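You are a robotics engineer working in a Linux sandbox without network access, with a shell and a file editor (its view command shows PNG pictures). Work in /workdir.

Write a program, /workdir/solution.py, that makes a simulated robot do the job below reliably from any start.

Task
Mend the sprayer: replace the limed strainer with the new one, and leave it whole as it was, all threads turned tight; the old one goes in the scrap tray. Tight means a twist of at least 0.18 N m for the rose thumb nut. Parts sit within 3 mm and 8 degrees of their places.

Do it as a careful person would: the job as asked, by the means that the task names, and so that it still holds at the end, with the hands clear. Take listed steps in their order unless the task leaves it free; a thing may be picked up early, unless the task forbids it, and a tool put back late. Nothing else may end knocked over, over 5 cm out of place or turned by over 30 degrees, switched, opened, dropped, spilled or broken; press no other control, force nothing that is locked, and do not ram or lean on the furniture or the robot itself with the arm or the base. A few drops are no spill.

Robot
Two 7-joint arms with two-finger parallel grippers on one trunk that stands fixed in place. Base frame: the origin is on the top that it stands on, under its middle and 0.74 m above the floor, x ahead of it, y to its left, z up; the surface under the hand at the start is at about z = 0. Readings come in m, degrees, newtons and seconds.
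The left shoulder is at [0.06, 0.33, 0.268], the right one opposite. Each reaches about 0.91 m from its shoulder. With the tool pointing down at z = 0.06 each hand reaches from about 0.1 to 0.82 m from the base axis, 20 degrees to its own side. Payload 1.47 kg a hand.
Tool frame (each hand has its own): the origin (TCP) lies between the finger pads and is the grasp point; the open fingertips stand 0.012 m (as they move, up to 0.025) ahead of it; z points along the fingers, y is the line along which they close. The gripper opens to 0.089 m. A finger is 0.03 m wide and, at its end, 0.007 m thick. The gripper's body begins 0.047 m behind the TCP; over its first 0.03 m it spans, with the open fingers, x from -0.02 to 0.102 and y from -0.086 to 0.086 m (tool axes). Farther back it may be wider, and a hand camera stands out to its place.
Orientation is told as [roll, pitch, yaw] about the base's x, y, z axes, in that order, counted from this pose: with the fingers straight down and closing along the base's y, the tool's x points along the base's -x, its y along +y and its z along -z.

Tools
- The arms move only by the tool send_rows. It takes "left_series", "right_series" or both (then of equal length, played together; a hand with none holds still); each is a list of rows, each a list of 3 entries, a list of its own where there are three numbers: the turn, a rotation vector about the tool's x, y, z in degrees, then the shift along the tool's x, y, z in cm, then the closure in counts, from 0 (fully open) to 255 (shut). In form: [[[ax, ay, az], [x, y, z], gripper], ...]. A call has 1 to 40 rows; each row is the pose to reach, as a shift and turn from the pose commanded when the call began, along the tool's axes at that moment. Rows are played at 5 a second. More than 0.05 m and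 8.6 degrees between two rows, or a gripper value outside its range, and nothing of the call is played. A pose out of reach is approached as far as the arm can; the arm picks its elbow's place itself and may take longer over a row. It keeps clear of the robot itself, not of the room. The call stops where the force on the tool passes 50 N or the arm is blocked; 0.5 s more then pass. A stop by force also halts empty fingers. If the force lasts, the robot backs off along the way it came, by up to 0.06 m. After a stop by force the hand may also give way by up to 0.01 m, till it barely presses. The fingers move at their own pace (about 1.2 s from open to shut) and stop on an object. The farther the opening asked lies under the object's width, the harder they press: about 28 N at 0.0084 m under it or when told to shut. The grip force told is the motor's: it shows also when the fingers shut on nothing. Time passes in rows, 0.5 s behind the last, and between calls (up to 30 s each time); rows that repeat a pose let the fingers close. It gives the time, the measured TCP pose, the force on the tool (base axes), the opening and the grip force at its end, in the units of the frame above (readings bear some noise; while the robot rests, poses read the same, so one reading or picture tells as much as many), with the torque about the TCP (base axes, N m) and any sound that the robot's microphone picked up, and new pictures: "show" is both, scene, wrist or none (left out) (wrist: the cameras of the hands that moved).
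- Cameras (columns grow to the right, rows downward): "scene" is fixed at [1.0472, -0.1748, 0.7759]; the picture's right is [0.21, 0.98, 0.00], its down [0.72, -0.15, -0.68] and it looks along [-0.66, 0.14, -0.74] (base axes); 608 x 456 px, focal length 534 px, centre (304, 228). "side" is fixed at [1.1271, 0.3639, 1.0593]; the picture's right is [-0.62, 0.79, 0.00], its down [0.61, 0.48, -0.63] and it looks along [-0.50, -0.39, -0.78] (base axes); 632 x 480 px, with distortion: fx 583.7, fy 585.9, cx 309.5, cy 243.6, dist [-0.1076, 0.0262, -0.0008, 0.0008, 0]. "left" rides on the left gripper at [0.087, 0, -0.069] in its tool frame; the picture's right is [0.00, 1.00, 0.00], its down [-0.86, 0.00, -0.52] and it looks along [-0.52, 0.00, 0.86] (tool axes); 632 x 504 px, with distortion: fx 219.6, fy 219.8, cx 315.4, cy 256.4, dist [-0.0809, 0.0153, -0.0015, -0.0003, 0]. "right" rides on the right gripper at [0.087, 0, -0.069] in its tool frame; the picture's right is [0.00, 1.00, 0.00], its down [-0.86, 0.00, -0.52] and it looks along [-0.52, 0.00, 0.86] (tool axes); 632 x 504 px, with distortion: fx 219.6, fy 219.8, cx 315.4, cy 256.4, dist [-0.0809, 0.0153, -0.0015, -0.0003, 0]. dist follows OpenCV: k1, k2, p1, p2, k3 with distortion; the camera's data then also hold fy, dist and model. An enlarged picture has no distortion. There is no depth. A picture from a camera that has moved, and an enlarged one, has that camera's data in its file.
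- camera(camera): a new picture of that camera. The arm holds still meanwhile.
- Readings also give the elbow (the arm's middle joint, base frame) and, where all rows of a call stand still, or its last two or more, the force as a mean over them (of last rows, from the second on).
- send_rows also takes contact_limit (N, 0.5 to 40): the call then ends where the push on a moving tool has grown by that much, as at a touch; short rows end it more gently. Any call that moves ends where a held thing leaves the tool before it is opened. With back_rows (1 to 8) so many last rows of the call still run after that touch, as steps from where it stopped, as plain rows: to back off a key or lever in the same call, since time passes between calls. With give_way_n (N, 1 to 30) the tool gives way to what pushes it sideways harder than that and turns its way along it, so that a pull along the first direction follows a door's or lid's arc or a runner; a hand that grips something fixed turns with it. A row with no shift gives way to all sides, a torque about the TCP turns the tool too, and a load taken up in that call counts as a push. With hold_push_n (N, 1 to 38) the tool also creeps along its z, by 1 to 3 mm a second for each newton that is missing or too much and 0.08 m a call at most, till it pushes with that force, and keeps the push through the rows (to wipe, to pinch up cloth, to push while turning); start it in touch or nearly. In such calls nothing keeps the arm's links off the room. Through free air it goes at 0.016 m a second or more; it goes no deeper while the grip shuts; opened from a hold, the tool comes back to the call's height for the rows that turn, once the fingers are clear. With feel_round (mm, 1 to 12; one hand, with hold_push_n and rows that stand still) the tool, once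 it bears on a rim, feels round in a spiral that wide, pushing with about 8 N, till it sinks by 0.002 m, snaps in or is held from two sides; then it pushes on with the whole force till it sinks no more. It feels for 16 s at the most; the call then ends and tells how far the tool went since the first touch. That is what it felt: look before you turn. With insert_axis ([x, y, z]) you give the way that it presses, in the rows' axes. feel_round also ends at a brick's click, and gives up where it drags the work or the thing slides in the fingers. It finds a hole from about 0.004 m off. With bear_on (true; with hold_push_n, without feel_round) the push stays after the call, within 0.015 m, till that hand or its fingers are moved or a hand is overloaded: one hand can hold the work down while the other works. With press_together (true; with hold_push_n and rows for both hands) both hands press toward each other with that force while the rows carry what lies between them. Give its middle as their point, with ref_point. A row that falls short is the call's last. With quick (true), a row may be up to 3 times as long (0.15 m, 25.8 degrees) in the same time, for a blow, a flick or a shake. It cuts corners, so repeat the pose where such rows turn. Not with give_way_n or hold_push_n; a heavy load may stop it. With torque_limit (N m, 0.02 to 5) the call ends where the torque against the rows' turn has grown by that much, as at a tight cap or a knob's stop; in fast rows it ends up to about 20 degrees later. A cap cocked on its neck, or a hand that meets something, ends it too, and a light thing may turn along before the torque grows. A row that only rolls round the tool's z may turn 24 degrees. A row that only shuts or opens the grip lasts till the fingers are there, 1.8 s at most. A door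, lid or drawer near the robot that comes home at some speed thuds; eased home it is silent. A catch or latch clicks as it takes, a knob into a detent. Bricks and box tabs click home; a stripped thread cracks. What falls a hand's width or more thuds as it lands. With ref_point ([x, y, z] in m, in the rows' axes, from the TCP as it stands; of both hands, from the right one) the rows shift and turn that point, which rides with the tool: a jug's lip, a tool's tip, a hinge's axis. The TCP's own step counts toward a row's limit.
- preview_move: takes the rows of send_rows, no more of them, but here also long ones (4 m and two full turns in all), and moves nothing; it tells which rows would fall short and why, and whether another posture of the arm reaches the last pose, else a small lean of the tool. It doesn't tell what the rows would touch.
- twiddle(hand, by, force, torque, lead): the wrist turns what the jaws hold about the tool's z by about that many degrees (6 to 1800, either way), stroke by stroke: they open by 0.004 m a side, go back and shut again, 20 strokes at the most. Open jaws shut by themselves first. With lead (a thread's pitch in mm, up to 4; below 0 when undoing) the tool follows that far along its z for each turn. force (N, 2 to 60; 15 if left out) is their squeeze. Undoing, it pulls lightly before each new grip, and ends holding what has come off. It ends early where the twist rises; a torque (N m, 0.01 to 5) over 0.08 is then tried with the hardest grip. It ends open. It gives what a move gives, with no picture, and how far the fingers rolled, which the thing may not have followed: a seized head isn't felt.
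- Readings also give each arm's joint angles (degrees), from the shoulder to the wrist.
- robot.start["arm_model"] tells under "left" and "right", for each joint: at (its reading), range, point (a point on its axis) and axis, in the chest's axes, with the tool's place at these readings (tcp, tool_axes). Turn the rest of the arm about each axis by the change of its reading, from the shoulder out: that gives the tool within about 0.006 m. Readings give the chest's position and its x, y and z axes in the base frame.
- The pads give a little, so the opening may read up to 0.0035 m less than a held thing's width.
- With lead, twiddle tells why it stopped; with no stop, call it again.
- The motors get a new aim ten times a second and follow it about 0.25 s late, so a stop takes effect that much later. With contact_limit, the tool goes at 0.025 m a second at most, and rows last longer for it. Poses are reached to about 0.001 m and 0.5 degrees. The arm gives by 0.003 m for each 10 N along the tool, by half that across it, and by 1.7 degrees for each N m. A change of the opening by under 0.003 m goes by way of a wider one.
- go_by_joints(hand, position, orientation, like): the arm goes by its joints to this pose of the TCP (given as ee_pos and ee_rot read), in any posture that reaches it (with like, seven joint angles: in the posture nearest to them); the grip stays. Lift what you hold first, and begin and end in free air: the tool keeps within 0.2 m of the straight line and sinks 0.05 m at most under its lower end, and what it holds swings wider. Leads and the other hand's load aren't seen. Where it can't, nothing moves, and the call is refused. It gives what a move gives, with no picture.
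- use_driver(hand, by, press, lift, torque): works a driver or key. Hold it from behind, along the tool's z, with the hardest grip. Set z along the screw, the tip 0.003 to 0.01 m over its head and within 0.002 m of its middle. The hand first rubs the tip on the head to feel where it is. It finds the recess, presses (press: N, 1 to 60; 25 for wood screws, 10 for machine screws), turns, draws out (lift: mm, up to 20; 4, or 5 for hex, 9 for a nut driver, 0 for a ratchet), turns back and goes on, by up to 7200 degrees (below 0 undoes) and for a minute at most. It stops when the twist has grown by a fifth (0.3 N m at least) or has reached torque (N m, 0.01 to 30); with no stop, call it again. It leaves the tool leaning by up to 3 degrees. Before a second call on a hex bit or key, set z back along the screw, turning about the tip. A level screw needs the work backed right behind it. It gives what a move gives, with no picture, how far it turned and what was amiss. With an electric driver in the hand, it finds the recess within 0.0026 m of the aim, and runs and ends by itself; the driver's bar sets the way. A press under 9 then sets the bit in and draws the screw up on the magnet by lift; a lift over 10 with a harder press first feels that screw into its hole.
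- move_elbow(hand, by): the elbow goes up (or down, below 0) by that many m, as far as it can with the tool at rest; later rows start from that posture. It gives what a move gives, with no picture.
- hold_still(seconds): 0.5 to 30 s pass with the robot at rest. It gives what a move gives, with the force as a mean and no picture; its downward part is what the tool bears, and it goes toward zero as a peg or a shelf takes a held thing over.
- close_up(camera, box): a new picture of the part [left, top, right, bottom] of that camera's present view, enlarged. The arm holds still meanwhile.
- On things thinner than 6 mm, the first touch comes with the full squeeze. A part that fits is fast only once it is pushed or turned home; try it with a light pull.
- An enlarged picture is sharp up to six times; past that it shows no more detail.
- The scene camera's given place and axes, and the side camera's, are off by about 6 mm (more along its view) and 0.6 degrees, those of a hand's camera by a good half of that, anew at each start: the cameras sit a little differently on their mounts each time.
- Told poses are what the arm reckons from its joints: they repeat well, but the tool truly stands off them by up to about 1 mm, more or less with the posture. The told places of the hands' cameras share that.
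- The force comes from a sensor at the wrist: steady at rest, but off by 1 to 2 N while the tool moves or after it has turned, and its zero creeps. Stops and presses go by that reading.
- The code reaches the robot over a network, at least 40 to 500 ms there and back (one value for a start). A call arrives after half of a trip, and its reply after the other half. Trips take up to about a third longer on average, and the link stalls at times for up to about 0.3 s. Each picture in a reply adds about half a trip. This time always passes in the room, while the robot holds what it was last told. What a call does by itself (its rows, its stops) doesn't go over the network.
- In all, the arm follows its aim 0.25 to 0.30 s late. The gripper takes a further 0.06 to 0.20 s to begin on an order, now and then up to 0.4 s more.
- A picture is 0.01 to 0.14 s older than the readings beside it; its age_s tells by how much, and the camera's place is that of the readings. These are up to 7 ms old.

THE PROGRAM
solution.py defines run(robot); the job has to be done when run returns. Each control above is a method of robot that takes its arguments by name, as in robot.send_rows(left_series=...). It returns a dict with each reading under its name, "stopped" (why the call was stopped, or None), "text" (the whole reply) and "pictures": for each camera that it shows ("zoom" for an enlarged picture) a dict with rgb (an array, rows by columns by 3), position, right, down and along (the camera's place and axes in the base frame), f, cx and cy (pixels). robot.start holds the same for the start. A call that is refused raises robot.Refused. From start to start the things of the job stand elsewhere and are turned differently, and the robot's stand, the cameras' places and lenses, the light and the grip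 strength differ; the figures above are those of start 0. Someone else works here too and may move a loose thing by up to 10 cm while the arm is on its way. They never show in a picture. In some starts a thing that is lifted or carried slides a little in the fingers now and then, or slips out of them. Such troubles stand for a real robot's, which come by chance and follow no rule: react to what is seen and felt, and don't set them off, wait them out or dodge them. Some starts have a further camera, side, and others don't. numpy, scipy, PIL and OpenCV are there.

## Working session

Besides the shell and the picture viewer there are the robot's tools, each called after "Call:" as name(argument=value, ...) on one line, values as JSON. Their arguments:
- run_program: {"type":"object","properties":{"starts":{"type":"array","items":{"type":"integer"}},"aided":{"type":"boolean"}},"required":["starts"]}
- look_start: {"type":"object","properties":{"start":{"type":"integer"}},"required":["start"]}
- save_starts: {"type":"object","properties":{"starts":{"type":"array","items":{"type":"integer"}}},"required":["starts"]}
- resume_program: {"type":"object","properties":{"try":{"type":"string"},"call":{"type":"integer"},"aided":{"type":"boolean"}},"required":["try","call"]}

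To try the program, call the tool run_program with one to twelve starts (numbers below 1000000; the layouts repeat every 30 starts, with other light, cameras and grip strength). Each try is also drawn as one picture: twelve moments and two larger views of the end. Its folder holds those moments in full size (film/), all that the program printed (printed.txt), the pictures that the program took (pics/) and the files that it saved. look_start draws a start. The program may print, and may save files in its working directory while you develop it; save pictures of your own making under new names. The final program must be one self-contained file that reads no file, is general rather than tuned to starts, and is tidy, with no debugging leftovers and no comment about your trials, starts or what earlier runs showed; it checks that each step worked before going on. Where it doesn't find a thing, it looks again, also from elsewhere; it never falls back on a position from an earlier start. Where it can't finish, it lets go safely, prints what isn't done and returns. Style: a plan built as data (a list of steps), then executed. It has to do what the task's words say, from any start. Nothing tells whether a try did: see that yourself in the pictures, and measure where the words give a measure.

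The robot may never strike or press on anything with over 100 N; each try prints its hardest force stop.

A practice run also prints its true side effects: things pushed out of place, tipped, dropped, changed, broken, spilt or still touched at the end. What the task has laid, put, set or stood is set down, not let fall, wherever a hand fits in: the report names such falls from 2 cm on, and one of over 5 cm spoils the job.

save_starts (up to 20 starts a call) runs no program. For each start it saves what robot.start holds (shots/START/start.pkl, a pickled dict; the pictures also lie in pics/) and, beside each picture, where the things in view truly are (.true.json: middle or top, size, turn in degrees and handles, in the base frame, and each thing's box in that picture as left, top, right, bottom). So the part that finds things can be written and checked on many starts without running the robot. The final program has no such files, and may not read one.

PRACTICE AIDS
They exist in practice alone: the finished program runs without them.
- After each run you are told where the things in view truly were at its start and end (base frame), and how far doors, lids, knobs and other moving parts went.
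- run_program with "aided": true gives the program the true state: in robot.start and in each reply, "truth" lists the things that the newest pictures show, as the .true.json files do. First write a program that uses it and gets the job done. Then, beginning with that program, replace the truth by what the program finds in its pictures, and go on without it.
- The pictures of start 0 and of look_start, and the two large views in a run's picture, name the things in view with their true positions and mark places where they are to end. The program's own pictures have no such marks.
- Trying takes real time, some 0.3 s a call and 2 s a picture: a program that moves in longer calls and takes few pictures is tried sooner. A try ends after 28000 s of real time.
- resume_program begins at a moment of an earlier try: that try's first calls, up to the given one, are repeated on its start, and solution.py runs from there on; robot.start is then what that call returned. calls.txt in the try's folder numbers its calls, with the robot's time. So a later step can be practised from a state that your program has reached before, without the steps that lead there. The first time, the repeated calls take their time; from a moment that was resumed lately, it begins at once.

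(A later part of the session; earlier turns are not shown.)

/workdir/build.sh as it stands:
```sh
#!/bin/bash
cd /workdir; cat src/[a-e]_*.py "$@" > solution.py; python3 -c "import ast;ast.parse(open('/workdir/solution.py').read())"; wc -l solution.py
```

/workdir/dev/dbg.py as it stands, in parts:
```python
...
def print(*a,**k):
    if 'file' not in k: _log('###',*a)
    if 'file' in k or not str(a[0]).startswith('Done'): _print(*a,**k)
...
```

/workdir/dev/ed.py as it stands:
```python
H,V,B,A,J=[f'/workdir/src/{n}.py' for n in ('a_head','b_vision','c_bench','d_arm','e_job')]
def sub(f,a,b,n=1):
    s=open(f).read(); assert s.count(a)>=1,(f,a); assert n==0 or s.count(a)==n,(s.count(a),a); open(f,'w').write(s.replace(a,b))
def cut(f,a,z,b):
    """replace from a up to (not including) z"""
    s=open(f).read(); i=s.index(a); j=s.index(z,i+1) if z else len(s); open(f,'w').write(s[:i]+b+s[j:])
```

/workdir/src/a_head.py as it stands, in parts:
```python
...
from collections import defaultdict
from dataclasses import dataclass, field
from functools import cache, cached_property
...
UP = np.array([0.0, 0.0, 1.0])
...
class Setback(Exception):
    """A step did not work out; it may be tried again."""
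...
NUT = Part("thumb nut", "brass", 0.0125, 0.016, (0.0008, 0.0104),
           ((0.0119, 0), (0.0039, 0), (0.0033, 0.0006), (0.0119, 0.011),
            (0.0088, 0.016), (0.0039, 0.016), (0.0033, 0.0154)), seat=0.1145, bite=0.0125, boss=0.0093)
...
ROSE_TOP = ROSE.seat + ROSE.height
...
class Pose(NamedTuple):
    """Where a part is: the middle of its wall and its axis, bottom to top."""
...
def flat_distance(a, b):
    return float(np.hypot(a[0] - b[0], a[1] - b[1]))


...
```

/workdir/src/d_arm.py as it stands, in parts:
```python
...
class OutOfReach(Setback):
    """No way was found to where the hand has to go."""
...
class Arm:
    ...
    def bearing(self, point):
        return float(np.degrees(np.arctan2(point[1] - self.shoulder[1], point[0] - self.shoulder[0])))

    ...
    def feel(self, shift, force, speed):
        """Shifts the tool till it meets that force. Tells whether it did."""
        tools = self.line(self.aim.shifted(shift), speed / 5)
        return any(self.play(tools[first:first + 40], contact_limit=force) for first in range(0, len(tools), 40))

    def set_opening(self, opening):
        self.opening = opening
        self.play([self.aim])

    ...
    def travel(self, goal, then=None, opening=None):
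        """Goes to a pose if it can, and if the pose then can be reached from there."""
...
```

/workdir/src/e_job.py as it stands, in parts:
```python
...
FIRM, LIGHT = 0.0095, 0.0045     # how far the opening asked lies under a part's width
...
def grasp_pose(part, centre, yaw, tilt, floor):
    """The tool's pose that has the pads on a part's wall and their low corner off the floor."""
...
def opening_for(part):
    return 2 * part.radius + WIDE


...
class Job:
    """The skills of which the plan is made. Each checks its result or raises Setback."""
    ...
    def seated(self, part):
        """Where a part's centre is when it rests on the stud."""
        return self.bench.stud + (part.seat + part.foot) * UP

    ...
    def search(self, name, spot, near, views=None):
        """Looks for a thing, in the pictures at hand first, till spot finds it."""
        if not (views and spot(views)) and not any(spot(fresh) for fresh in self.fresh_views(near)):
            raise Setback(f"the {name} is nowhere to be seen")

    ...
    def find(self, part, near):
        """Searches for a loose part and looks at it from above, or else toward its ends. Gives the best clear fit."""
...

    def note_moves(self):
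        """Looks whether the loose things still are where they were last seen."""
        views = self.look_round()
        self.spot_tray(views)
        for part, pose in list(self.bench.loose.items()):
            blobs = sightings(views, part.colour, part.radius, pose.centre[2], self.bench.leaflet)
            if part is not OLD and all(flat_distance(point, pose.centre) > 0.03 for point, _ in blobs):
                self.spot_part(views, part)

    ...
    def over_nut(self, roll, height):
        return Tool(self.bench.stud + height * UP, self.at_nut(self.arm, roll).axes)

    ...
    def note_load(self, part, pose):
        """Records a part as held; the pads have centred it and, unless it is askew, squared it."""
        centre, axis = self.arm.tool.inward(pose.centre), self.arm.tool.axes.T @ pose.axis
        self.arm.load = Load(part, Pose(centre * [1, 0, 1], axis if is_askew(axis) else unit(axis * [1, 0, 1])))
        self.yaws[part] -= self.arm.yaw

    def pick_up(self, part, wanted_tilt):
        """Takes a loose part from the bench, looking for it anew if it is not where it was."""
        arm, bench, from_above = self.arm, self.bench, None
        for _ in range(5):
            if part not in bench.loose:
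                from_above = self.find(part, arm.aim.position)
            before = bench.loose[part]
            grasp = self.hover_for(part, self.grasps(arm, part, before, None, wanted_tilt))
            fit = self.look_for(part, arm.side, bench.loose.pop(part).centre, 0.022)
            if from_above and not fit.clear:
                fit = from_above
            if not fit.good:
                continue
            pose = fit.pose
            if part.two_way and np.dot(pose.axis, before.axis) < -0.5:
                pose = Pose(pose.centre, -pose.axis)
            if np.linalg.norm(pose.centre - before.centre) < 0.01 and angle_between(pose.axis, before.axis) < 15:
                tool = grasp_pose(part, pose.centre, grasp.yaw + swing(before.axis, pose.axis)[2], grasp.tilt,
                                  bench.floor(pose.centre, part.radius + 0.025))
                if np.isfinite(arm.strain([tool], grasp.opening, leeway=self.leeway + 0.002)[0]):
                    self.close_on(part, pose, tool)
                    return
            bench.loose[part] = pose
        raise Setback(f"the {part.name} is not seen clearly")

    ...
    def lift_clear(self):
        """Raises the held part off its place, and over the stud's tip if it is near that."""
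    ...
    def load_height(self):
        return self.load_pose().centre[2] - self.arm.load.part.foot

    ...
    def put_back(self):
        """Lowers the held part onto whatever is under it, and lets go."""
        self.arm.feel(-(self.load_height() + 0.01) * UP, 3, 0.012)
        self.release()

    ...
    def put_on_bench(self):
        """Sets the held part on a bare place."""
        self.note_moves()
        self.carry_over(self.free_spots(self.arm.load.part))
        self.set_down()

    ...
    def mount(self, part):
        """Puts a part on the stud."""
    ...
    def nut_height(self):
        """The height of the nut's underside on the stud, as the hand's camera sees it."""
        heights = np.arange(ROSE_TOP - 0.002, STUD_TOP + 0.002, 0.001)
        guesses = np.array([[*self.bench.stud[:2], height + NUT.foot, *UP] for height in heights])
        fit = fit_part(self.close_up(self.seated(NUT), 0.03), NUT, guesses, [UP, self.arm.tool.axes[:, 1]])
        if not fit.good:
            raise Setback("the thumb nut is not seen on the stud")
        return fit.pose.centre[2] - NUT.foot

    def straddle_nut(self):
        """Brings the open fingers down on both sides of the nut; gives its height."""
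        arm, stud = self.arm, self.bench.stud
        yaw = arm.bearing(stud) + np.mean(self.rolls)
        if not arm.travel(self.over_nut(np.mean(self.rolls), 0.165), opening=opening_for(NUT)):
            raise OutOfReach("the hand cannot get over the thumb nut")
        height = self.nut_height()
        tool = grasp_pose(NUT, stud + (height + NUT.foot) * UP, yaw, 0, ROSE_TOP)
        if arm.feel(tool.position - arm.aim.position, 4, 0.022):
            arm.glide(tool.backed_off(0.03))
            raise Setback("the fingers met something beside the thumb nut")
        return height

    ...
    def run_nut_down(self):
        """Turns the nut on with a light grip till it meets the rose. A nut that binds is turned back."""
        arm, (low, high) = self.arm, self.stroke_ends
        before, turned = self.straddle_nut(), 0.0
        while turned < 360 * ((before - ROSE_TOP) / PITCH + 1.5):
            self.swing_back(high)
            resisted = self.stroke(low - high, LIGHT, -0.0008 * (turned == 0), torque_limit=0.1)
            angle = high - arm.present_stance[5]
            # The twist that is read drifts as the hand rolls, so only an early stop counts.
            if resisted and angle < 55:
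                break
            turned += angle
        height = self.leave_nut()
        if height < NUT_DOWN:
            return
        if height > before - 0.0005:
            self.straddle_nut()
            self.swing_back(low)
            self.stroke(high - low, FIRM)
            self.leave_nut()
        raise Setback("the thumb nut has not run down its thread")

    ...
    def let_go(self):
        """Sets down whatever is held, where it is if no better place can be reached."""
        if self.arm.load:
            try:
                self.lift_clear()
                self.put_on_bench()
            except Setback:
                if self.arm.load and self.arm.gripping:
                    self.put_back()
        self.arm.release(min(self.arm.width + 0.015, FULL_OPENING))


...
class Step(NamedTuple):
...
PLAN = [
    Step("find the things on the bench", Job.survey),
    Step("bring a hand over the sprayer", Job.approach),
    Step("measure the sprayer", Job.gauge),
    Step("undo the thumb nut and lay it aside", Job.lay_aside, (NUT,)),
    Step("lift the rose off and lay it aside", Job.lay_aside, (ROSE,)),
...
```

```bash
cd /workdir; python3 - <<'E'
import sys; sys.path.insert(0,'dev')
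from ed import *
sub(H,'from dataclasses import','from contextlib import suppress\nfrom dataclasses import')
sub(J,'''        self.arm.feel(-(self.load_height() + 0.01) * UP, 3, 0.012)
''','''        with suppress(Setback):
            self.arm.feel(-(self.load_height() + 0.01) * UP, 3, 0.012)
''')
sub(J,'''        if self.arm.load:
            try:
                self.lift_clear()
                self.put_on_bench()
            except Setback:
                if self.arm.load and self.arm.gripping:
                    self.put_back()
''','''        if self.arm.load:
            with suppress(Setback):
                self.lift_clear()
                self.put_on_bench()
        if self.arm.load and self.arm.gripping:
            self.put_back()
''')
sub(J,'''    def note_moves(self):
''','''    def miss(self, part):
        """Reports a part that is not seen on the stud. If that keeps happening, the bench is searched for it."""
        if self.setbacks > 1:
            fit = self.find(part, self.bench.stud)
            if fit and flat_distance(fit.pose.centre, self.bench.stud) > 0.02:
                self.bench.on_stud.remove(part)
            else:
                del self.bench.loose[part]
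        raise Setback(f"the {part.name} is not seen on the stud")

    def note_moves(self):
''')
sub(J,'''        if not fit.good:
            raise Setback(f"the {part.name} is not seen on the stud")
''','''        if not fit.good:
            self.miss(part)
''')
sub(J,'''            raise Setback("the thumb nut is not seen on the stud")
''','''            self.miss(NUT)
''')
sub(J,'''        """Brings the open fingers down on both sides of the nut; gives its height."""
        arm, stud = self.arm, self.bench.stud
        yaw = arm.bearing(stud) + np.mean(self.rolls)
        if not arm.travel(self.over_nut(np.mean(self.rolls), 0.165), opening=opening_for(NUT)):
            raise OutOfReach("the hand cannot get over the thumb nut")
        height = self.nut_height()
        tool = grasp_pose(NUT, stud + (height + NUT.foot) * UP, yaw, 0, ROSE_TOP)
''','''        """Brings the open fingers down round the nut, after each setback from another side; gives its height."""
        arm, stud = self.arm, self.bench.stud
        roll = np.interp((0.5 + 0.38 * self.setbacks) % 1, (0, 1), self.stroke_ends)
        if not arm.travel(self.over_nut(roll, 0.165), opening=opening_for(NUT)):
            raise OutOfReach("the hand cannot get over the thumb nut")
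        height = self.nut_height()
        tool = grasp_pose(NUT, stud + (height + NUT.foot) * UP, arm.bearing(stud) + roll, 0, ROSE_TOP)
''')
sub(J,'''        before, turned = self.straddle_nut(), 0.0
''','''        if NUT not in self.bench.on_stud:
            self.mount(NUT)
        before, turned = self.straddle_nut(), 0.0
''')
E
cat > /tmp/t230.py <<'E'

# test: provoke the old fault (too wide a roll range), and move the nut off the stud behind the record's back
_lim=Job.limit_rolls
def _wide(self,rolls):
    _lim(self,rolls); print('rolls',self.rolls)
Job.limit_rolls=_wide
def _widen(job):
    job._keep=job.rolls; job.rolls=[job.rolls[0],min(job.rolls[1]+30,150)]
def _narrow(job): job.rolls=job._keep
def _steal(job):
    job.straddle_nut(); job.arm.set_opening(2*NUT.radius-FIRM); job.note_load(NUT,Pose(job.seated(NUT),UP)); job.lift_clear(); job.put_on_bench()
    job.bench.loose.pop(NUT); job.bench.on_stud.append(NUT)
PLAN[9:9]=[Step('steal',_steal)]
PLAN[4:4]=[Step('narrow',_narrow)]
PLAN[3:3]=[Step('widen',_widen)]
E
./build.sh dev/dbg.py /tmp/t230.py; awk 'length>120' src/*.py
```

```text
2099 solution.py
```

Call:
run_program(starts=[230,214,216,227], aided=true)

```text
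start 230: the program ran to its end; ended at 853 s after 524 calls; force stops 0; side effects: none; picture: runs/034_start230/film.png
truly, at the start (base frame, m): new strainer middle [0.196, 0.257, 0.011], turned 110.0 degrees; spray rose middle [0.2, 0.15, 0.092], turned -180.0 degrees; rose thumb nut middle [0.2, 0.15, 0.116], turned -180.0 degrees; gun scrap top [0.063, -0.142, 0.004], turned -123.0 degrees; leaflet middle [0.483, 0.205, 0.133], turned -85.0 degrees
truly, at the end (base frame, m): new strainer middle [0.2, 0.15, 0.092], turned 175.0 degrees; spray rose middle [0.2, 0.151, 0.092], turned -145.0 degrees; rose thumb nut middle [0.2, 0.15, 0.116], turned 67.0 degrees; limed strainer middle [0.064, -0.139, 0.015], turned 173.0 degrees; gun scrap top [0.063, -0.142, 0.004], turned -123.0 degrees; leaflet middle [0.483, 0.205, 0.133], turned -85.0 degrees
rolls [np.int64(-135), np.int64(15)]
rolls [np.float64(-135.0), np.float64(15.0)]
Setback while trying to undo the thumb nut and lay it aside: the arm fell short of a pose.
Setback while trying to undo the thumb nut and lay it aside: the thumb nut does not lift freely.
!! 294 heard: thud
Setback while trying to put the rose back: the rose left the fingers.
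Setback while trying to steal: the thumb nut does not lift freely.
Setback while trying to steal: the thumb nut does not lift freely.
Setback while trying to run the thumb nut down its thread: the thumb nut is not seen on the stud.
Setback while trying to run the thumb nut down its thread: the thumb nut is not seen on the stud.
Setback while trying to run the thumb nut down its thread: the thumb nut is not seen on the stud.
The thumb nut is down on the rose, turned to 0.26 N m.
cpu 63

start 214: the program ran to its end; ended at 547 s after 338 calls; force stops 0; side effects: none; picture: runs/034_start214/film.png
truly, at the start (base frame, m): new strainer middle [0.246, 0.141, 0.011], turned -67.0 degrees; spray rose middle [0.2, 0.05, 0.092], turned -180.0 degrees; rose thumb nut middle [0.2, 0.05, 0.116], turned -180.0 degrees; gun scrap top [0.254, -0.271, 0.004], turned -76.0 degrees; leaflet middle [0.496, 0.051, 0.133], turned -100.0 degrees; scrap tray middle [0.254, -0.271, 0.014], turned -76.0 degrees
truly, at the end (base frame, m): spray rose middle [0.2, 0.05, 0.092], turned -180.0 degrees; rose thumb nut middle [0.2, 0.05, 0.116], turned -17.0 degrees; limed strainer middle [0.258, -0.272, 0.015], turned 179.0 degrees; gun scrap top [0.254, -0.271, 0.004], turned -76.0 degrees; leaflet middle [0.496, 0.051, 0.133], turned -100.0 degrees
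rolls [np.int64(-135), np.int64(135)]
rolls [np.float64(-135.0), np.float64(135.0)]
Setback while trying to steal: the thumb nut does not lift freely.
Setback while trying to run the thumb nut down its thread: the thumb nut is not seen on the stud.
Setback while trying to run the thumb nut down its thread: the thumb nut is not seen on the stud.
Setback while trying to run the thumb nut down its thread: the thumb nut is not seen on the stud.
The thumb nut is down on the rose, turned to 0.30 N m.
cpu 28

start 216: the program ran to its end; ended at 525 s after 369 calls; force stops 0; side effects: none; picture: runs/034_start216/film.png
truly, at the start (base frame, m): new strainer middle [0.214, -0.248, 0.011], turned 89.0 degrees; spray rose middle [0.1, -0.15, 0.092], turned 0.0 degrees; rose thumb nut middle [0.1, -0.15, 0.116], turned 0.0 degrees; gun scrap top [0.189, 0.155, 0.004], turned 118.0 degrees; scrap tray middle [0.189, 0.155, 0.014], turned 118.0 degrees
truly, at the end (base frame, m): new strainer middle [0.1, -0.149, 0.092], turned 134.0 degrees; spray rose middle [0.099, -0.15, 0.092], turned 0.0 degrees; rose thumb nut middle [0.1, -0.15, 0.116], turned 68.0 degrees; limed strainer middle [0.187, 0.155, 0.015], turned -2.0 degrees; gun scrap top [0.189, 0.155, 0.004], turned 118.0 degrees; leaflet middle [-0.217, -0.072, 0.133], turned 74.0 degrees; scrap tray middle [0.189, 0.155, 0.014], turned 118.0 degrees
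rolls [np.int64(-135), np.int64(135)]
rolls [np.float64(-135.0), np.float64(135.0)]
Setback while trying to steal: the thumb nut does not lift freely.
Setback while trying to steal: the thumb nut does not lift freely.
Setback while trying to steal: the thumb nut does not lift freely.
Setback while trying to run the thumb nut down its thread: the thumb nut is not seen on the stud.
Setback while trying to run the thumb nut down its thread: the thumb nut is not seen on the stud.
Setback while trying to run the thumb nut down its thread: the thumb nut is not seen on the stud.
The thumb nut is down on the rose, turned to 0.29 N m.
cpu 22

start 227: the program ran to its end; ended at 620 s after 401 calls; force stops 0; side effects: none; picture: runs/034_start227/film.png
truly, at the start (base frame, m): new strainer middle [0.302, 0.221, 0.011], turned 31.0 degrees; spray rose middle [0.248, 0.177, 0.092], turned 135.0 degrees; rose thumb nut middle [0.248, 0.177, 0.116], turned 135.0 degrees; gun scrap top [0.093, -0.145, 0.004], turned -123.0 degrees; leaflet middle [0.493, 0.047, 0.133], turned -148.0 degrees
truly, at the end (base frame, m): spray rose middle [0.248, 0.177, 0.092], turned 133.0 degrees; rose thumb nut middle [0.248, 0.177, 0.116], turned -94.0 degrees; limed strainer middle [0.095, -0.146, 0.015], turned 21.0 degrees; gun scrap top [0.093, -0.145, 0.004], turned -123.0 degrees; leaflet middle [0.493, 0.047, 0.133], turned -148.0 degrees
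rolls [np.int64(-135), np.int64(135)]
rolls [np.float64(-135.0), np.float64(135.0)]
Setback while trying to put the thumb nut back: the thumb nut left the fingers.
Setback while trying to run the thumb nut down its thread: the thumb nut is not seen on the stud.
Setback while trying to run the thumb nut down its thread: the thumb nut is not seen on the stud.
Setback while trying to run the thumb nut down its thread: the thumb nut is not seen on the stud.
The thumb nut is down on the rose, turned to 0.28 N m.
cpu 46
```

```bash
cd /workdir; W=220 ./lg 034_start230 0 9999 | grep -n -B3 -A9 -E "### Setback while trying to undo" | cut -d- -f2- | head -60; echo; W=200 ./lg 034_start216 0 9999 | grep -B5 -A2 -m1 -E "### Setback while trying to steal"; python3 - <<'E'
import re,glob,numpy as np
for f in sorted(glob.glob('/workdir/runs/034*/log.txt')):
    m=[(np.linalg.norm(eval(x.group(2))),x.group(1)) for x in (re.search(r'^\[(\d+).* F (\[[^]]*\])',l) for l in open(f)) if x]
    print(f[-22:-8],[(round(a),b) for a,b in sorted(m)[::-1][:5]])
E
```

```text
[84 134.8] r 9 [.2004 .1495 .1404] [.1 -.1 -61.5] F [.1 .2 .6] Mz .01 w .0256 24.7
[84 134.8] TRUTH {rose thumb nut: ([.2 .15 .12] 0 -1.0)}
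[85 136.6] r 5 contact=5 [.2004 .1496 .1404] [.1 -.2 -61.7] F [2.3 -1.2 -1.9] Mz -.01 w .0256 24.8 right hand out of reach approached as far as the arm can: row 5 (row 5: the arm would meet the other arm; short by .004 m
105:[85 136.6] ### Setback while trying to undo the thumb nut and lay it aside: the arm fell short of a pose.
[86 138.0] r 40 contact=3 [.2004 .1495 .1404] [.1 -.2 -61.6] F [.7 -.8 -.3] Mz -.02 w .0256 24.9 STOP3
[87 139.6] r 1 [.2004 .1496 .1405] [.2 -.2 -61.6] F [.1 -.1 -.1] Mz .0 w .0424 .0
[89 141.6] r 4 [.2006 .15 .1647] [-.4 .0 -87.3] F [-.2 -.4 -.4] Mz .01 w .0424 .0
[90 142.9] r move hand=right by=.3 [.2005 .1503 .1645] [-.3 .1 -87.2] F [-.7 -.2 -.1] Mz .02 w .0424 .1 right hand out of reach approached as far as the arm can: row 1
[91 144.3] r hold [.2004 .1504 .1645] [-.3 .1 -87.2] F [-.6 .0 -.1] Mz .02 w .0424 .0
[92 144.3] fit_part right thumb nut -> Fit([.2003 .1499 .1222] [0. 0. 1.] e=.50 c=.91) .1s
[92 144.3] nut_height -> .1118 .1s
[93 147.1] r 6 contact=4 [.1999 .1497 .14] [-.3 .0 -87.2] F [.2 -.2 .3] Mz .0 w .0424 .1
[94 149.7] r 8 [.2001 .1499 .1404] [-.1 -.3 124.6] F [.0 -.3 .2] Mz .01 w .0352 .0
-
[111 187.2] TRUTH {rose thumb nut: ([.2 .15 .122] 0 -50.0)}
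[112 188.6] r 1 [.1999 .1503 .1413] [-.1 .0 -66.9] F [.0 .3 .4] Mz -.01 w .0429 .0
[112 188.6] TRUTH {rose thumb nut: ([.2 .15 .122] 0 -49.0)}
142:[112 188.6] ### Setback while trying to undo the thumb nut and lay it aside: the thumb nut does not lift freely.
[114 193.1] r 16 [.2005 .1495 .1648] [-.2 -.1 171.3] F [-.9 .2 .2] Mz .02 w .0429 .1
[115 194.5] r hold [.2004 .1496 .165] [-.2 .0 171.5] F [-.9 .0 .3] Mz .01 w .0429 .0
[116 194.5] fit_part right thumb nut -> Fit([.2004 .1498 .1241] [0. 0. 1.] e=.52 c=.46) .1s
[116 194.5] nut_height -> .1137 .1s
[117 197.2] r 6 contact=4 [.2007 .1498 .1421] [-.2 .0 171.5] F [.3 .1 .2] Mz .01 w .0429 .0
[118 198.9] r 3 [.2 .1507 .1425] [-.2 -.1 130.7] F [.0 .1 .1] Mz .0 w .036 .1
[119 202.4] r 10 [.1996 .1502 .1423] [.1 -.1 175.6] F [-.5 -.2 .1] Mz -.17 w .0248 27.1
[119 202.4] TRUTH {rose thumb nut: ([.2 .15 .122] 0 -48.0)}
[120 204.4] r 6 [.2003 .1498 .1411] [-.2 -.2 -73.2] F [.9 -2.1 -.1] Mz -.11 w .0253 27.8

[223 315.8] r 6 contact=4 [.0995 -.1497 .1414] [-.2 -.2 -102.5] F [.2 -.4 .0] Mz .0 w .042 .0
[224 317.1] r 1 [.0999 -.1499 .1414] [.0 .0 -102.5] F [2.2 -.9 .2] Mz -.01 w .0256 26.1
[226 318.2] r 6 contact=10 [.0999 -.1499 .1413] [-.1 .0 -102.5] F [.2 .1 -.4] Mz .0 w .0256 26.0 STOP2
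[227 319.2] r 40 contact=3 [.0999 -.1499 .1413] [-.1 .0 -102.5] F [.3 .2 .1] Mz .0 w .0256 26.1 STOP1
[228 320.4] r 1 [.0999 -.1499 .1413] [-.1 .0 -102.5] F [.0 .0 .3] Mz .0 w .0424 .0
[228 320.4] ### Setback while trying to steal: the thumb nut does not lift freely.
[230 323.7] r 13 [.1003 -.1499 .1646] [.1 .3 -4.5] F [.8 .3 .8] Mz .0 w .0424 .1
[231 324.8] r hold [.1004 -.1498 .1649] [.1 .3 -4.6] F [.5 .5 .7] Mz -.01 w .0424 .0
s/034_start214 [(4, '43'), (4, '59'), (4, '47'), (3, '51'), (3, '53')]
s/034_start216 [(4, '327'), (3, '337'), (2, '224'), (2, '329'), (2, '361')]
s/034_start227 [(4, '355'), (4, '357'), (3, '392'), (2, '247'), (1, '389')]
s/034_start230 [(5, '98'), (5, '96'), (4, '95'), (3, '85'), (3, '72')]
```

```bash
cd /workdir; ./build.sh; cp solution.py dev/solution_035.py
```

```text
1993 solution.py
```

Call:
run_program(starts=[260,290,234,235,236,237,238,239,244,246,248,257])

```text
start 260: the program ran to its end; ended at 514 s after 342 calls; force stops 0; side effects: none; picture: runs/035_start260/film.png
truly, at the start (base frame, m): new strainer middle [0.196, 0.257, 0.011], turned 110.0 degrees; spray rose middle [0.2, 0.15, 0.092], turned -180.0 degrees; rose thumb nut middle [0.2, 0.15, 0.116], turned -180.0 degrees; gun scrap top [0.063, -0.142, 0.004], turned -123.0 degrees; leaflet middle [0.483, 0.205, 0.133], turned -85.0 degrees
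truly, at the end (base frame, m): new strainer middle [0.2, 0.151, 0.092], turned 110.0 degrees; spray rose middle [0.199, 0.15, 0.092], turned 179.0 degrees; rose thumb nut middle [0.2, 0.15, 0.116], turned 57.0 degrees; limed strainer middle [0.063, -0.142, 0.015], turned -135.0 degrees; gun scrap top [0.063, -0.142, 0.004], turned -123.0 degrees; leaflet middle [0.483, 0.205, 0.133], turned -85.0 degrees
Done: find the things on the bench.
Done: bring a hand over the sprayer.
Done: measure the sprayer.
Done: undo the thumb nut and lay it aside.
Done: lift the rose off and lay it aside.
Done: put the limed strainer in the scrap tray.
Done: put the new strainer on the stud.
Done: put the rose back.
Setback while trying to put the thumb nut back: the fingers did not get hold of the thumb nut.
Done: put the thumb nut back.
Done: run the thumb nut down its thread.
The thumb nut is down on the rose, turned to 0.30 N m.
Done: turn the thumb nut tight.
Done: take the hand clear.

start 290: the program ran to its end; ended at 263 s after 265 calls; force stops 0; side effects: none; picture: runs/035_start290/film.png
truly, at the start (base frame, m): new strainer middle [0.196, 0.257, 0.011], turned 110.0 degrees; spray rose middle [0.2, 0.15, 0.092], turned -180.0 degrees; rose thumb nut middle [0.2, 0.15, 0.116], turned -180.0 degrees; gun scrap top [0.063, -0.142, 0.004], turned -123.0 degrees; leaflet middle [0.484, 0.205, 0.133], turned -85.0 degrees
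truly, at the end (base frame, m): new strainer middle [0.196, 0.257, 0.011], turned 110.0 degrees; spray rose middle [0.2, 0.15, 0.092], turned -180.0 degrees; rose thumb nut middle [0.2, 0.15, 0.119], turned 4.0 degrees; gun scrap top [0.063, -0.142, 0.004], turned -123.0 degrees; leaflet middle [0.484, 0.205, 0.133], turned -85.0 degrees; scrap tray middle [0.063, -0.142, 0.014], turned -123.0 degrees
e: find the things on the bench.
Done: bring a hand over the sprayer.
Setback while trying to measure the sprayer: the right hand has no room to turn over the sprayer.
Done: measure the sprayer.
Setback while trying to undo the thumb nut and lay it aside: the arm fell short of a pose.
Setback while trying to undo the thumb nut and lay it aside: the hand cannot get over the thumb nut.
Setback while trying to undo the thumb nut and lay it aside: the arm fell short of a pose.
Setback while trying to undo the thumb nut and lay it aside: the hand cannot get over the thumb nut.
Setback while trying to undo the thumb nut and lay it aside: the arm fell short of a pose.
Setback while trying to undo the thumb nut and lay it aside: the arm fell short of a pose.
Setback while trying to undo the thumb nut and lay it aside: the hand cannot get over the thumb nut.
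Setback while trying to undo the thumb nut and lay it aside: the arm fell short of a pose.
Setback while trying to undo the thumb nut and lay it aside: the arm fell short of a pose.
Setback while trying to undo the thumb nut and lay it aside: the hand cannot get over the thumb nut.
Setback while trying to undo the thumb nut and lay it aside: the arm fell short of a pose.
Setback while trying to undo the thumb nut and lay it aside: the hand cannot get over the thumb nut.
Setback while trying to take the hand clear: the arm fell short of a pose.
Setback while trying to take the hand clear: the arm fell short of a pose.
Setback while trying to take the hand clear: the arm fell short of a pose.
Setback while trying to take the hand clear: the arm fell short of a pose.
Setback while trying to take the hand clear: the arm fell short of a pose.
Setback while trying to take the hand clear: the arm fell short of a pose.
Setback while trying to take the hand clear: the arm fell short of a pose.
Setback while trying to take the hand clear: the arm fell short of a pose.
Setback while trying to take the hand clear: the arm fell short of a pose.
Setback while trying to take the hand clear: the arm fell short of a pose.
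Setback while trying to take the hand clear: the arm fell short of a pose.
Setback while trying to take the hand clear: the arm fell short of a pose.
Not done: undo the thumb nut and lay it aside; lift the rose off and lay it aside; put the limed strainer in the scrap tray; put the new strainer on the stud; put the rose back; put the thumb nut back; run the thumb nut down its thread; turn the thumb nut tight.

start 234: the program ran to its end; ended at 504 s after 337 calls; force stops 0; side effects: none; picture: runs/035_start234/film.png
truly, at the start (base frame, m): new strainer middle [0.354, -0.055, 0.011], turned -68.0 degrees; spray rose middle [0.5, -0.05, 0.092], turned -90.0 degrees; rose thumb nut middle [0.5, -0.05, 0.116], turned -90.0 degrees; gun scrap top [0.752, -0.158, 0.004], turned -36.0 degrees; leaflet middle [0.546, 0.162, 0.133], turned 3.0 degrees
truly, at the end (base frame, m): new strainer middle [0.354, -0.055, 0.011], turned -68.0 degrees; spray rose middle [0.5, -0.051, 0.092], turned -90.0 degrees; rose thumb nut middle [0.475, -0.003, 0.013], turned -107.0 degrees; gun scrap top [0.752, -0.158, 0.004], turned -36.0 degrees; leaflet middle [0.546, 0.163, 0.133], turned 3.0 degrees
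Done: find the things on the bench.
Done: bring a hand over the sprayer.
Done: measure the sprayer.
Setback while trying to undo the thumb nut and lay it aside: the thumb nut left the fingers.
Setback while trying to undo the thumb nut and lay it aside: the hand cannot get at the thumb nut.
Setback while trying to undo the thumb nut and lay it aside: the thumb nut left the fingers.
Setback while trying to undo the thumb nut and lay it aside: the fingers did not get hold of the thumb nut.
Setback while trying to undo the thumb nut and lay it aside: the fingers did not get hold of the thumb nut.
Setback while trying to undo the thumb nut and lay it aside: the fingers did not get hold of the thumb nut.
Setback while trying to undo the thumb nut and lay it aside: the fingers did not get hold of the thumb nut.
Setback while trying to undo the thumb nut and lay it aside: the fingers did not get hold of the thumb nut.
Setback while trying to undo the thumb nut and lay it aside: the fingers did not get hold of the thumb nut.
Setback while trying to undo the thumb nut and lay it aside: the fingers did not get hold of the thumb nut.
Setback while trying to undo the thumb nut and lay it aside: the fingers did not get hold of the thumb nut.
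Setback while trying to undo the thumb nut and lay it aside: the fingers did not get hold of the thumb nut.
Not done: undo the thumb nut and lay it aside; lift the rose off and lay it aside; put the limed strainer in the scrap tray; put the new strainer on the stud; put the rose back; put the thumb nut back; run the thumb nut down its thread; turn the thumb nut tight.

start 235: the program ran to its end; ended at 587 s after 289 calls; force stops 0; side effects: none; picture: runs/035_start235/film.png
truly, at the start (base frame, m): new strainer middle [0.26, 0.04, 0.011], turned -132.0 degrees; spray rose middle [0.4, -0.05, 0.092], turned -90.0 degrees; rose thumb nut middle [0.4, -0.05, 0.116], turned -90.0 degrees; gun scrap top [0.714, -0.137, 0.004], turned 4.0 degrees; leaflet middle [0.539, 0.255, 0.133], turned -15.0 degrees; scrap tray middle [0.714, -0.137, 0.014], turned 4.0 degrees
truly, at the end (base frame, m): new strainer middle [0.26, 0.04, 0.011], turned -132.0 degrees; spray rose middle [0.4, -0.05, 0.092], turned -90.0 degrees; rose thumb nut middle [-0.01, -0.059, 0.008], turned -27.0 degrees; gun scrap top [0.714, -0.137, 0.004], turned 4.0 degrees; scrap tray middle [0.714, -0.137, 0.014], turned 4.0 degrees
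Done: find the things on the bench.
Done: bring a hand over the sprayer.
Done: measure the sprayer.
Setback while trying to undo the thumb nut and lay it aside: the thumb nut left the fingers.
Setback while trying to undo the thumb nut and lay it aside: the hand cannot get at the thumb nut.
Setback while trying to undo the thumb nut and lay it aside: the hand cannot get at the thumb nut.
Setback while trying to undo the thumb nut and lay it aside: the hand cannot get at the thumb nut.
Setback while trying to undo the thumb nut and lay it aside: the hand cannot get at the thumb nut.
Setback while trying to undo the thumb nut and lay it aside: the hand cannot get at the thumb nut.
Setback while trying to undo the thumb nut and lay it aside: the hand cannot get at the thumb nut.
Setback while trying to undo the thumb nut and lay it aside: the hand cannot get at the thumb nut.
Setback while trying to undo the thumb nut and lay it aside: the hand cannot get at the thumb nut.
Setback while trying to undo the thumb nut and lay it aside: the hand cannot get at the thumb nut.
Setback while trying to undo the thumb nut and lay it aside: the hand cannot get at the thumb nut.
Setback while trying to undo the thumb nut and lay it aside: the hand cannot get at the thumb nut.
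Not done: undo the thumb nut and lay it aside; lift the rose off and lay it aside; put the limed strainer in the scrap tray; put the new strainer on the stud; put the rose back; put the thumb nut back; run the thumb nut down its thread; turn the thumb nut tight.

start 236: the program ran to its end; ended at 418 s after 254 calls; force stops 0; side effects: none; picture: runs/035_start236/film.png
truly, at the start (base frame, m): new strainer middle [0.766, 0.045, 0.011], turned -108.0 degrees; spray rose middle [0.6, 0.05, 0.092], turned 90.0 degrees; rose thumb nut middle [0.6, 0.05, 0.116], turned 90.0 degrees; gun scrap top [0.295, 0.043, 0.004], turned -172.0 degrees; scrap tray middle [0.295, 0.043, 0.014], turned -172.0 degrees; leaflet middle [0.603, -0.192, 0.133], turned 168.0 degrees
truly, at the end (base frame, m): spray rose middle [0.6, 0.051, 0.092], turned 90.0 degrees; rose thumb nut middle [0.6, 0.05, 0.116], turned -13.0 degrees; limed strainer middle [0.293, 0.041, 0.015], turned 66.0 degrees; gun scrap top [0.295, 0.043, 0.004], turned -172.0 degrees; leaflet middle [0.603, -0.192, 0.133], turned 168.0 degrees; scrap tray middle [0.295, 0.043, 0.014], turned -172.0 degrees
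Done: find the things on the bench.
Done: bring a hand over the sprayer.
Done: measure the sprayer.
Done: undo the thumb nut and lay it aside.
Done: lift the rose off and lay it aside.
Done: put the limed strainer in the scrap tray.
Done: put the new strainer on the stud.
Done: put the rose back.
Done: put the thumb nut back.
Done: run the thumb nut down its thread.
The thumb nut is down on the rose, turned to 0.29 N m.
Done: turn the thumb nut tight.
Done: take the hand clear.

start 237: the program ran to its end; ended at 559 s after 382 calls; force stops 0; side effects: none; picture: runs/035_start237/film.png
truly, at the start (base frame, m): new strainer middle [0.218, -0.071, 0.011], turned 167.0 degrees; spray rose middle [0.25, -0.2, 0.092], turned -180.0 degrees; rose thumb nut middle [0.25, -0.2, 0.116], turned -180.0 degrees; gun scrap top [0.167, -0.542, 0.004], turned -91.0 degrees; leaflet middle [0.455, -0.279, 0.133], turned -79.0 degrees
truly, at the end (base frame, m): new strainer middle [0.251, -0.199, 0.092], turned 119.0 degrees; spray rose middle [0.251, -0.199, 0.092], turned -166.0 degrees; rose thumb nut middle [0.25, -0.2, 0.116], turned 169.0 degrees; limed strainer middle [0.176, -0.538, 0.015], turned 138.0 degrees; gun scrap top [0.167, -0.542, 0.004], turned -91.0 degrees; leaflet middle [0.455, -0.279, 0.133], turned -79.0 degrees
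Done: find the things on the bench.
Done: bring a hand over the sprayer.
Done: measure the sprayer.
Setback while trying to undo the thumb nut and lay it aside: the thumb nut left the fingers.
Done: undo the thumb nut and lay it aside.
Setback while trying to lift the rose off and lay it aside: the rose left the fingers.
Setback while trying to lift the rose off and lay it aside: the fingers did not get hold of the rose.
Done: lift the rose off and lay it aside.
Done: put the limed strainer in the scrap tray.
Setback while trying to put the new strainer on the stud: the new strainer left the fingers.
Done: put the new strainer on the stud.
Done: put the rose back.
Done: put the thumb nut back.
Done: run the thumb nut down its thread.
The thumb nut is down on the rose, turned to 0.29 N m.
Done: turn the thumb nut tight.
Done: take the hand clear.

start 238: the program ran to its end; ended at 761 s after 478 calls; force stops 0; side effects: none; picture: runs/035_start238/film.png
truly, at the start (base frame, m): new strainer middle [0.842, 0.006, 0.011], turned 20.0 degrees; spray rose middle [0.6, 0.05, 0.092], turned 90.0 degrees; rose thumb nut middle [0.6, 0.05, 0.116], turned 90.0 degrees; gun scrap top [0.257, 0.072, 0.004], turned 170.0 degrees; leaflet middle [0.633, -0.207, 0.133], turned 174.0 degrees; scrap tray middle [0.257, 0.072, 0.014], turned 170.0 degrees
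truly, at the end (base frame, m): spray rose middle [0.6, 0.049, 0.092], turned 93.0 degrees; rose thumb nut middle [0.563, 0.089, 0.013], turned 36.0 degrees; limed strainer middle [0.256, 0.07, 0.015], turned 9.0 degrees; gun scrap top [0.257, 0.072, 0.004], turned 170.0 degrees; leaflet middle [0.633, -0.207, 0.133], turned 174.0 degrees
Done: find the things on the bench.
Done: bring a hand over the sprayer.
Done: measure the sprayer.
Setback while trying to undo the thumb nut and lay it aside: the thumb nut left the fingers.
Done: undo the thumb nut and lay it aside.
Done: lift the rose off and lay it aside.
Done: put the limed strainer in the scrap tray.
Done: put the new strainer on the stud.
Done: put the rose back.
Setback while trying to put the thumb nut back: the thumb nut left the fingers.
Setback while trying to put the thumb nut back: the hand cannot get at the thumb nut.
Setback while trying to put the thumb nut back: the hand cannot get at the thumb nut.
Setback while trying to put the thumb nut back: the fingers did not get hold of the thumb nut.
Setback while trying to put the thumb nut back: the fingers did not get hold of the thumb nut.
Setback while trying to put the thumb nut back: the fingers did not get hold of the thumb nut.
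Setback while trying to put the thumb nut back: the fingers did not get hold of the thumb nut.
Setback while trying to put the thumb nut back: the fingers did not get hold of the thumb nut.
Setback while trying to put the thumb nut back: the fingers did not get hold of the thumb nut.
Setback while trying to put the thumb nut back: the fingers did not get hold of the thumb nut.
Setback while trying to put the thumb nut back: the fingers did not get hold of the thumb nut.
Setback while trying to put the thumb nut back: the fingers did not get hold of the thumb nut.
Not done: put the thumb nut back; run the thumb nut down its thread; turn the thumb nut tight.

start 239: the program ran to its end; ended at 435 s after 290 calls; force stops 0; side effects: none; picture: runs/035_start239/film.png
truly, at the start (base frame, m): new strainer middle [0.691, 0.237, 0.011], turned -39.0 degrees; spray rose middle [0.6, 0.05, 0.092], turned 90.0 degrees; rose thumb nut middle [0.6, 0.05, 0.116], turned 90.0 degrees; gun scrap top [0.289, 0.106, 0.004], turned -154.0 degrees; leaflet middle [0.5, -0.138, 0.133], turned -178.0 degrees; scrap tray middle [0.289, 0.106, 0.014], turned -154.0 degrees
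truly, at the end (base frame, m): new strainer middle [0.6, 0.05, 0.092], turned -85.0 degrees; spray rose middle [0.6, 0.051, 0.092], turned 94.0 degrees; rose thumb nut middle [0.6, 0.05, 0.116], turned -11.0 degrees; limed strainer middle [0.291, 0.103, 0.015], turned -84.0 degrees; gun scrap top [0.289, 0.106, 0.004], turned -154.0 degrees; leaflet middle [0.5, -0.138, 0.133], turned -178.0 degrees; scrap tray middle [0.289, 0.106, 0.014], turned -154.0 degrees
Done: find the things on the bench.
Done: bring a hand over the sprayer.
Done: measure the sprayer.
Done: undo the thumb nut and lay it aside.
Done: lift the rose off and lay it aside.
Done: put the limed strainer in the scrap tray.
Setback while trying to put the new strainer on the stud: the new strainer left the fingers.
Done: put the new strainer on the stud.
Done: put the rose back.
Done: put the thumb nut back.
Done: run the thumb nut down its thread.
The thumb nut is down on the rose, turned to 0.25 N m.
Done: turn the thumb nut tight.
Done: take the hand clear.

start 244: the program ran to its end; ended at 450 s after 269 calls; force stops 0; side effects: none; picture: runs/035_start244/film.png
truly, at the start (base frame, m): new strainer middle [0.246, 0.141, 0.011], turned -67.0 degrees; spray rose middle [0.2, 0.05, 0.092], turned -180.0 degrees; rose thumb nut middle [0.2, 0.05, 0.116], turned -180.0 degrees; gun scrap top [0.254, -0.271, 0.004], turned -76.0 degrees; leaflet middle [0.496, 0.051, 0.133], turned -100.0 degrees; scrap tray middle [0.254, -0.271, 0.014], turned -76.0 degrees
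truly, at the end (base frame, m): new strainer middle [0.201, 0.05, 0.092], turned -81.0 degrees; spray rose middle [0.2, 0.051, 0.092], turned 179.0 degrees; rose thumb nut middle [0.2, 0.05, 0.116], turned 68.0 degrees; limed strainer middle [0.263, -0.277, 0.015], turned 156.0 degrees; gun scrap top [0.254, -0.271, 0.004], turned -76.0 degrees; leaflet middle [0.496, 0.051, 0.133], turned -100.0 degrees
Done: find the things on the bench.
Done: bring a hand over the sprayer.
Done: measure the sprayer.
Done: undo the thumb nut and lay it aside.
Done: lift the rose off and lay it aside.
Done: put the limed strainer in the scrap tray.
Done: put the new strainer on the stud.
Done: put the rose back.
Done: put the thumb nut back.
Done: run the thumb nut down its thread.
The thumb nut is down on the rose, turned to 0.28 N m.
Done: turn the thumb nut tight.
Done: take the hand clear.

start 246: the program ran to its end; ended at 474 s after 302 calls; force stops 0; side effects: none; picture: runs/035_start246/film.png
truly, at the start (base frame, m): new strainer middle [0.214, -0.248, 0.011], turned 89.0 degrees; spray rose middle [0.1, -0.15, 0.092], turned 0.0 degrees; rose thumb nut middle [0.1, -0.15, 0.116], turned 0.0 degrees; gun scrap top [0.189, 0.155, 0.004], turned 118.0 degrees
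truly, at the end (base frame, m): new strainer middle [0.1, -0.15, 0.092], turned 135.0 degrees; spray rose middle [0.1, -0.15, 0.092], turned -12.0 degrees; rose thumb nut middle [0.1, -0.15, 0.116], turned -107.0 degrees; limed strainer middle [0.188, 0.156, 0.015], turned -2.0 degrees; gun scrap top [0.189, 0.155, 0.004], turned 118.0 degrees; leaflet middle [-0.217, -0.072, 0.133], turned 74.0 degrees; scrap tray middle [0.189, 0.155, 0.014], turned 118.0 degrees
Done: find the things on the bench.
Done: bring a hand over the sprayer.
Done: measure the sprayer.
Done: undo the thumb nut and lay it aside.
Done: lift the rose off and lay it aside.
Done: put the limed strainer in the scrap tray.
Done: put the new strainer on the stud.
Setback while trying to put the rose back: the rose left the fingers.
Done: put the rose back.
Done: put the thumb nut back.
Done: run the thumb nut down its thread.
The thumb nut is down on the rose, turned to 0.29 N m.
Done: turn the thumb nut tight.
Done: take the hand clear.

start 248: the program ran to its end; ended at 418 s after 271 calls; force stops 0; side effects: none; picture: runs/035_start248/film.png
truly, at the start (base frame, m): new strainer middle [0.259, -0.038, 0.011], turned 50.0 degrees; spray rose middle [0.177, -0.106, 0.092], turned -135.0 degrees; rose thumb nut middle [0.177, -0.106, 0.116], turned -135.0 degrees; gun scrap top [0.341, -0.348, 0.004], turned -57.0 degrees; leaflet middle [0.431, 0.018, 0.133], turned -53.0 degrees; scrap tray middle [0.341, -0.348, 0.014], turned -57.0 degrees
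truly, at the end (base frame, m): new strainer middle [0.177, -0.105, 0.092], turned 50.0 degrees; spray rose middle [0.176, -0.106, 0.092], turned -135.0 degrees; rose thumb nut middle [0.177, -0.106, 0.116], turned 43.0 degrees; limed strainer middle [0.345, -0.35, 0.015], turned 144.0 degrees; gun scrap top [0.341, -0.348, 0.004], turned -57.0 degrees; leaflet middle [0.431, 0.018, 0.133], turned -53.0 degrees; scrap tray middle [0.341, -0.348, 0.014], turned -57.0 degrees
Done: find the things on the bench.
Done: bring a hand over the sprayer.
Done: measure the sprayer.
Done: undo the thumb nut and lay it aside.
Done: lift the rose off and lay it aside.
Done: put the limed strainer in the scrap tray.
Done: put the new strainer on the stud.
Done: put the rose back.
Done: put the thumb nut back.
Done: run the thumb nut down its thread.
The thumb nut is down on the rose, turned to 0.27 N m.
Done: turn the thumb nut tight.
Done: take the hand clear.

start 257: the program ran to its end; ended at 442 s after 277 calls; force stops 0; side effects: none; picture: runs/035_start257/film.png
truly, at the start (base frame, m): new strainer middle [0.302, 0.221, 0.011], turned 31.0 degrees; spray rose middle [0.247, 0.177, 0.092], turned 135.0 degrees; rose thumb nut middle [0.247, 0.177, 0.116], turned 135.0 degrees; gun scrap top [0.093, -0.145, 0.004], turned -123.0 degrees; leaflet middle [0.493, 0.047, 0.133], turned -148.0 degrees
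truly, at the end (base frame, m): new strainer middle [0.247, 0.176, 0.092], turned 16.0 degrees; spray rose middle [0.248, 0.177, 0.092], turned 135.0 degrees; rose thumb nut middle [0.247, 0.177, 0.116], turned 2.0 degrees; limed strainer middle [0.095, -0.145, 0.015], turned 44.0 degrees; gun scrap top [0.093, -0.145, 0.004], turned -123.0 degrees; leaflet middle [0.493, 0.047, 0.133], turned -148.0 degrees
Done: find the things on the bench.
Done: bring a hand over the sprayer.
Done: measure the sprayer.
Done: undo the thumb nut and lay it aside.
Done: lift the rose off and lay it aside.
Done: put the limed strainer in the scrap tray.
Done: put the new strainer on the stud.
Done: put the rose back.
Done: put the thumb nut back.
Done: run the thumb nut down its thread.
The thumb nut is down on the rose, turned to 0.27 N m.
Done: turn the thumb nut tight.
Done: take the hand clear.
```

```bash
cd /workdir; cat mont.py | head -30; for s in 234 238 235; do echo $s; ls runs/035_start$s/pics | grep -v json | tail -42 | tr '\n' ' '; echo; tail -32 runs/035_start$s/calls.txt | tr '\n' ';'; echo; done
```

```text
import sys
from PIL import Image, ImageDraw
def mont(files, out, cols=3, scale=1.0, label=True):
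    ims=[Image.open(f).convert('RGB') for f in files]
    w=max(i.width for i in ims); h=max(i.height for i in ims)
    w=int(w*scale); h=int(h*scale)
    rows=(len(ims)+cols-1)//cols
    M=Image.new('RGB',(w*cols,h*rows))
    for k,i in enumerate(ims):
        i=i.resize((int(i.width*scale),int(i.height*scale)),Image.LANCZOS)
        if label: ImageDraw.Draw(i).text((3,3),files[k][-40:],fill=(255,255,0))
        M.paste(i,((k%cols)*w,(k//cols)*h))
    M.save(out)
if __name__=='__main__':
    mont(sys.argv[4:],sys.argv[1],int(sys.argv[2]),float(sys.argv[3]))
234
253_zoom.png 257_zoom.png 261_zoom.png 268_right.png 269_scene.png 270_side.png 271_zoom.png 275_zoom.png 279_zoom.png 285_zoom.png 289_zoom.png 295_right.png 296_scene.png 297_side.png 298_zoom.png 299_zoom.png 300_zoom.png 301_zoom.png 302_zoom.png 303_zoom.png 308_zoom.png 312_zoom.png 317_zoom.png 323_right.png 324_scene.png 325_side.png 326_zoom.png 330_zoom.png 334_zoom.png 338_zoom.png 345_right.png 346_scene.png 347_side.png 348_zoom.png 349_zoom.png 350_zoom.png 351_zoom.png 352_zoom.png 353_zoom.png 357_zoom.png 362_zoom.png 367_zoom.png 
306 448.9 s send_rows;307 450.7 s send_rows;308 451.8 s hold_still;309 451.9 s camera;310 452.0 s camera;311 452.1 s camera;312 452.2 s close_up;313 454.6 s close_up;314 457.3 s close_up;315 460.2 s close_up;316 462.2 s close_up;317 464.4 s close_up;318 466.7 s preview_move;319 472.5 s send_rows;320 473.7 s hold_still;321 473.7 s close_up;322 474.0 s preview_move;323 479.4 s send_rows;324 480.6 s hold_still;325 480.6 s close_up;326 481.0 s preview_move;327 489.6 s send_rows;328 490.8 s send_rows;329 491.9 s hold_still;330 492.0 s close_up;331 494.9 s send_rows;332 497.4 s send_rows;333 499.1 s send_rows;334 500.1 s send_rows;335 501.2 s send_rows;336 501.3 s preview_move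;337 503.6 s send_rows;
238
401_left.png 402_scene.png 403_side.png 404_zoom.png 405_zoom.png 409_zoom.png 414_zoom.png 421_left.png 422_scene.png 423_side.png 424_zoom.png 425_zoom.png 429_zoom.png 433_zoom.png 438_zoom.png 444_left.png 445_scene.png 446_side.png 447_zoom.png 448_zoom.png 452_zoom.png 456_zoom.png 460_zoom.png 466_left.png 467_scene.png 468_side.png 469_zoom.png 470_zoom.png 474_zoom.png 478_zoom.png 484_left.png 485_scene.png 486_side.png 487_zoom.png 491_zoom.png 495_zoom.png 501_left.png 502_scene.png 503_side.png 504_zoom.png 508_zoom.png 512_zoom.png 
447 719.6 s preview_move;448 721.7 s send_rows;449 723.1 s hold_still;450 723.5 s close_up;451 724.3 s preview_move;452 726.3 s send_rows;453 727.8 s hold_still;454 728.2 s close_up;455 729.6 s send_rows;456 732.9 s send_rows;457 734.0 s send_rows;458 735.6 s send_rows;459 737.0 s hold_still;460 737.4 s camera;461 738.0 s camera;462 738.5 s camera;463 739.1 s close_up;464 739.8 s preview_move;465 743.0 s send_rows;466 744.4 s hold_still;467 744.8 s close_up;468 745.5 s preview_move;469 748.1 s send_rows;470 749.5 s hold_still;471 749.9 s close_up;472 751.3 s send_rows;473 754.3 s send_rows;474 755.4 s send_rows;475 756.7 s send_rows;476 758.2 s send_rows;477 758.6 s preview_move;478 761.1 s send_rows;
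235
262_side.png 263_zoom.png 264_zoom.png 268_right.png 269_scene.png 270_side.png 271_zoom.png 272_zoom.png 273_zoom.png 274_zoom.png 275_zoom.png 280_right.png 281_scene.png 282_side.png 283_zoom.png 284_zoom.png 288_right.png 289_scene.png 290_side.png 291_zoom.png 292_zoom.png 293_zoom.png 294_zoom.png 295_zoom.png 300_right.png 301_scene.png 302_side.png 303_zoom.png 304_zoom.png 308_right.png 309_scene.png 310_side.png 311_zoom.png 312_zoom.png 313_zoom.png 314_zoom.png 315_zoom.png 320_right.png 321_scene.png 322_side.png 323_zoom.png 324_zoom.png 
258 515.4 s close_up;259 522.4 s close_up;260 531.8 s preview_move;261 535.5 s send_rows;262 536.7 s hold_still;263 536.7 s camera;264 536.8 s camera;265 536.9 s camera;266 537.0 s close_up;267 540.7 s close_up;268 543.5 s preview_move;269 547.3 s send_rows;270 548.5 s hold_still;271 548.5 s camera;272 548.6 s camera;273 548.6 s camera;274 548.8 s close_up;275 551.0 s close_up;276 554.0 s close_up;277 557.1 s close_up;278 564.0 s close_up;279 573.9 s preview_move;280 577.7 s send_rows;281 578.9 s hold_still;282 578.9 s camera;283 579.0 s camera;284 579.1 s camera;285 579.2 s close_up;286 582.4 s close_up;287 585.8 s send_rows;288 585.8 s preview_move;289 586.6 s send_rows;
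```

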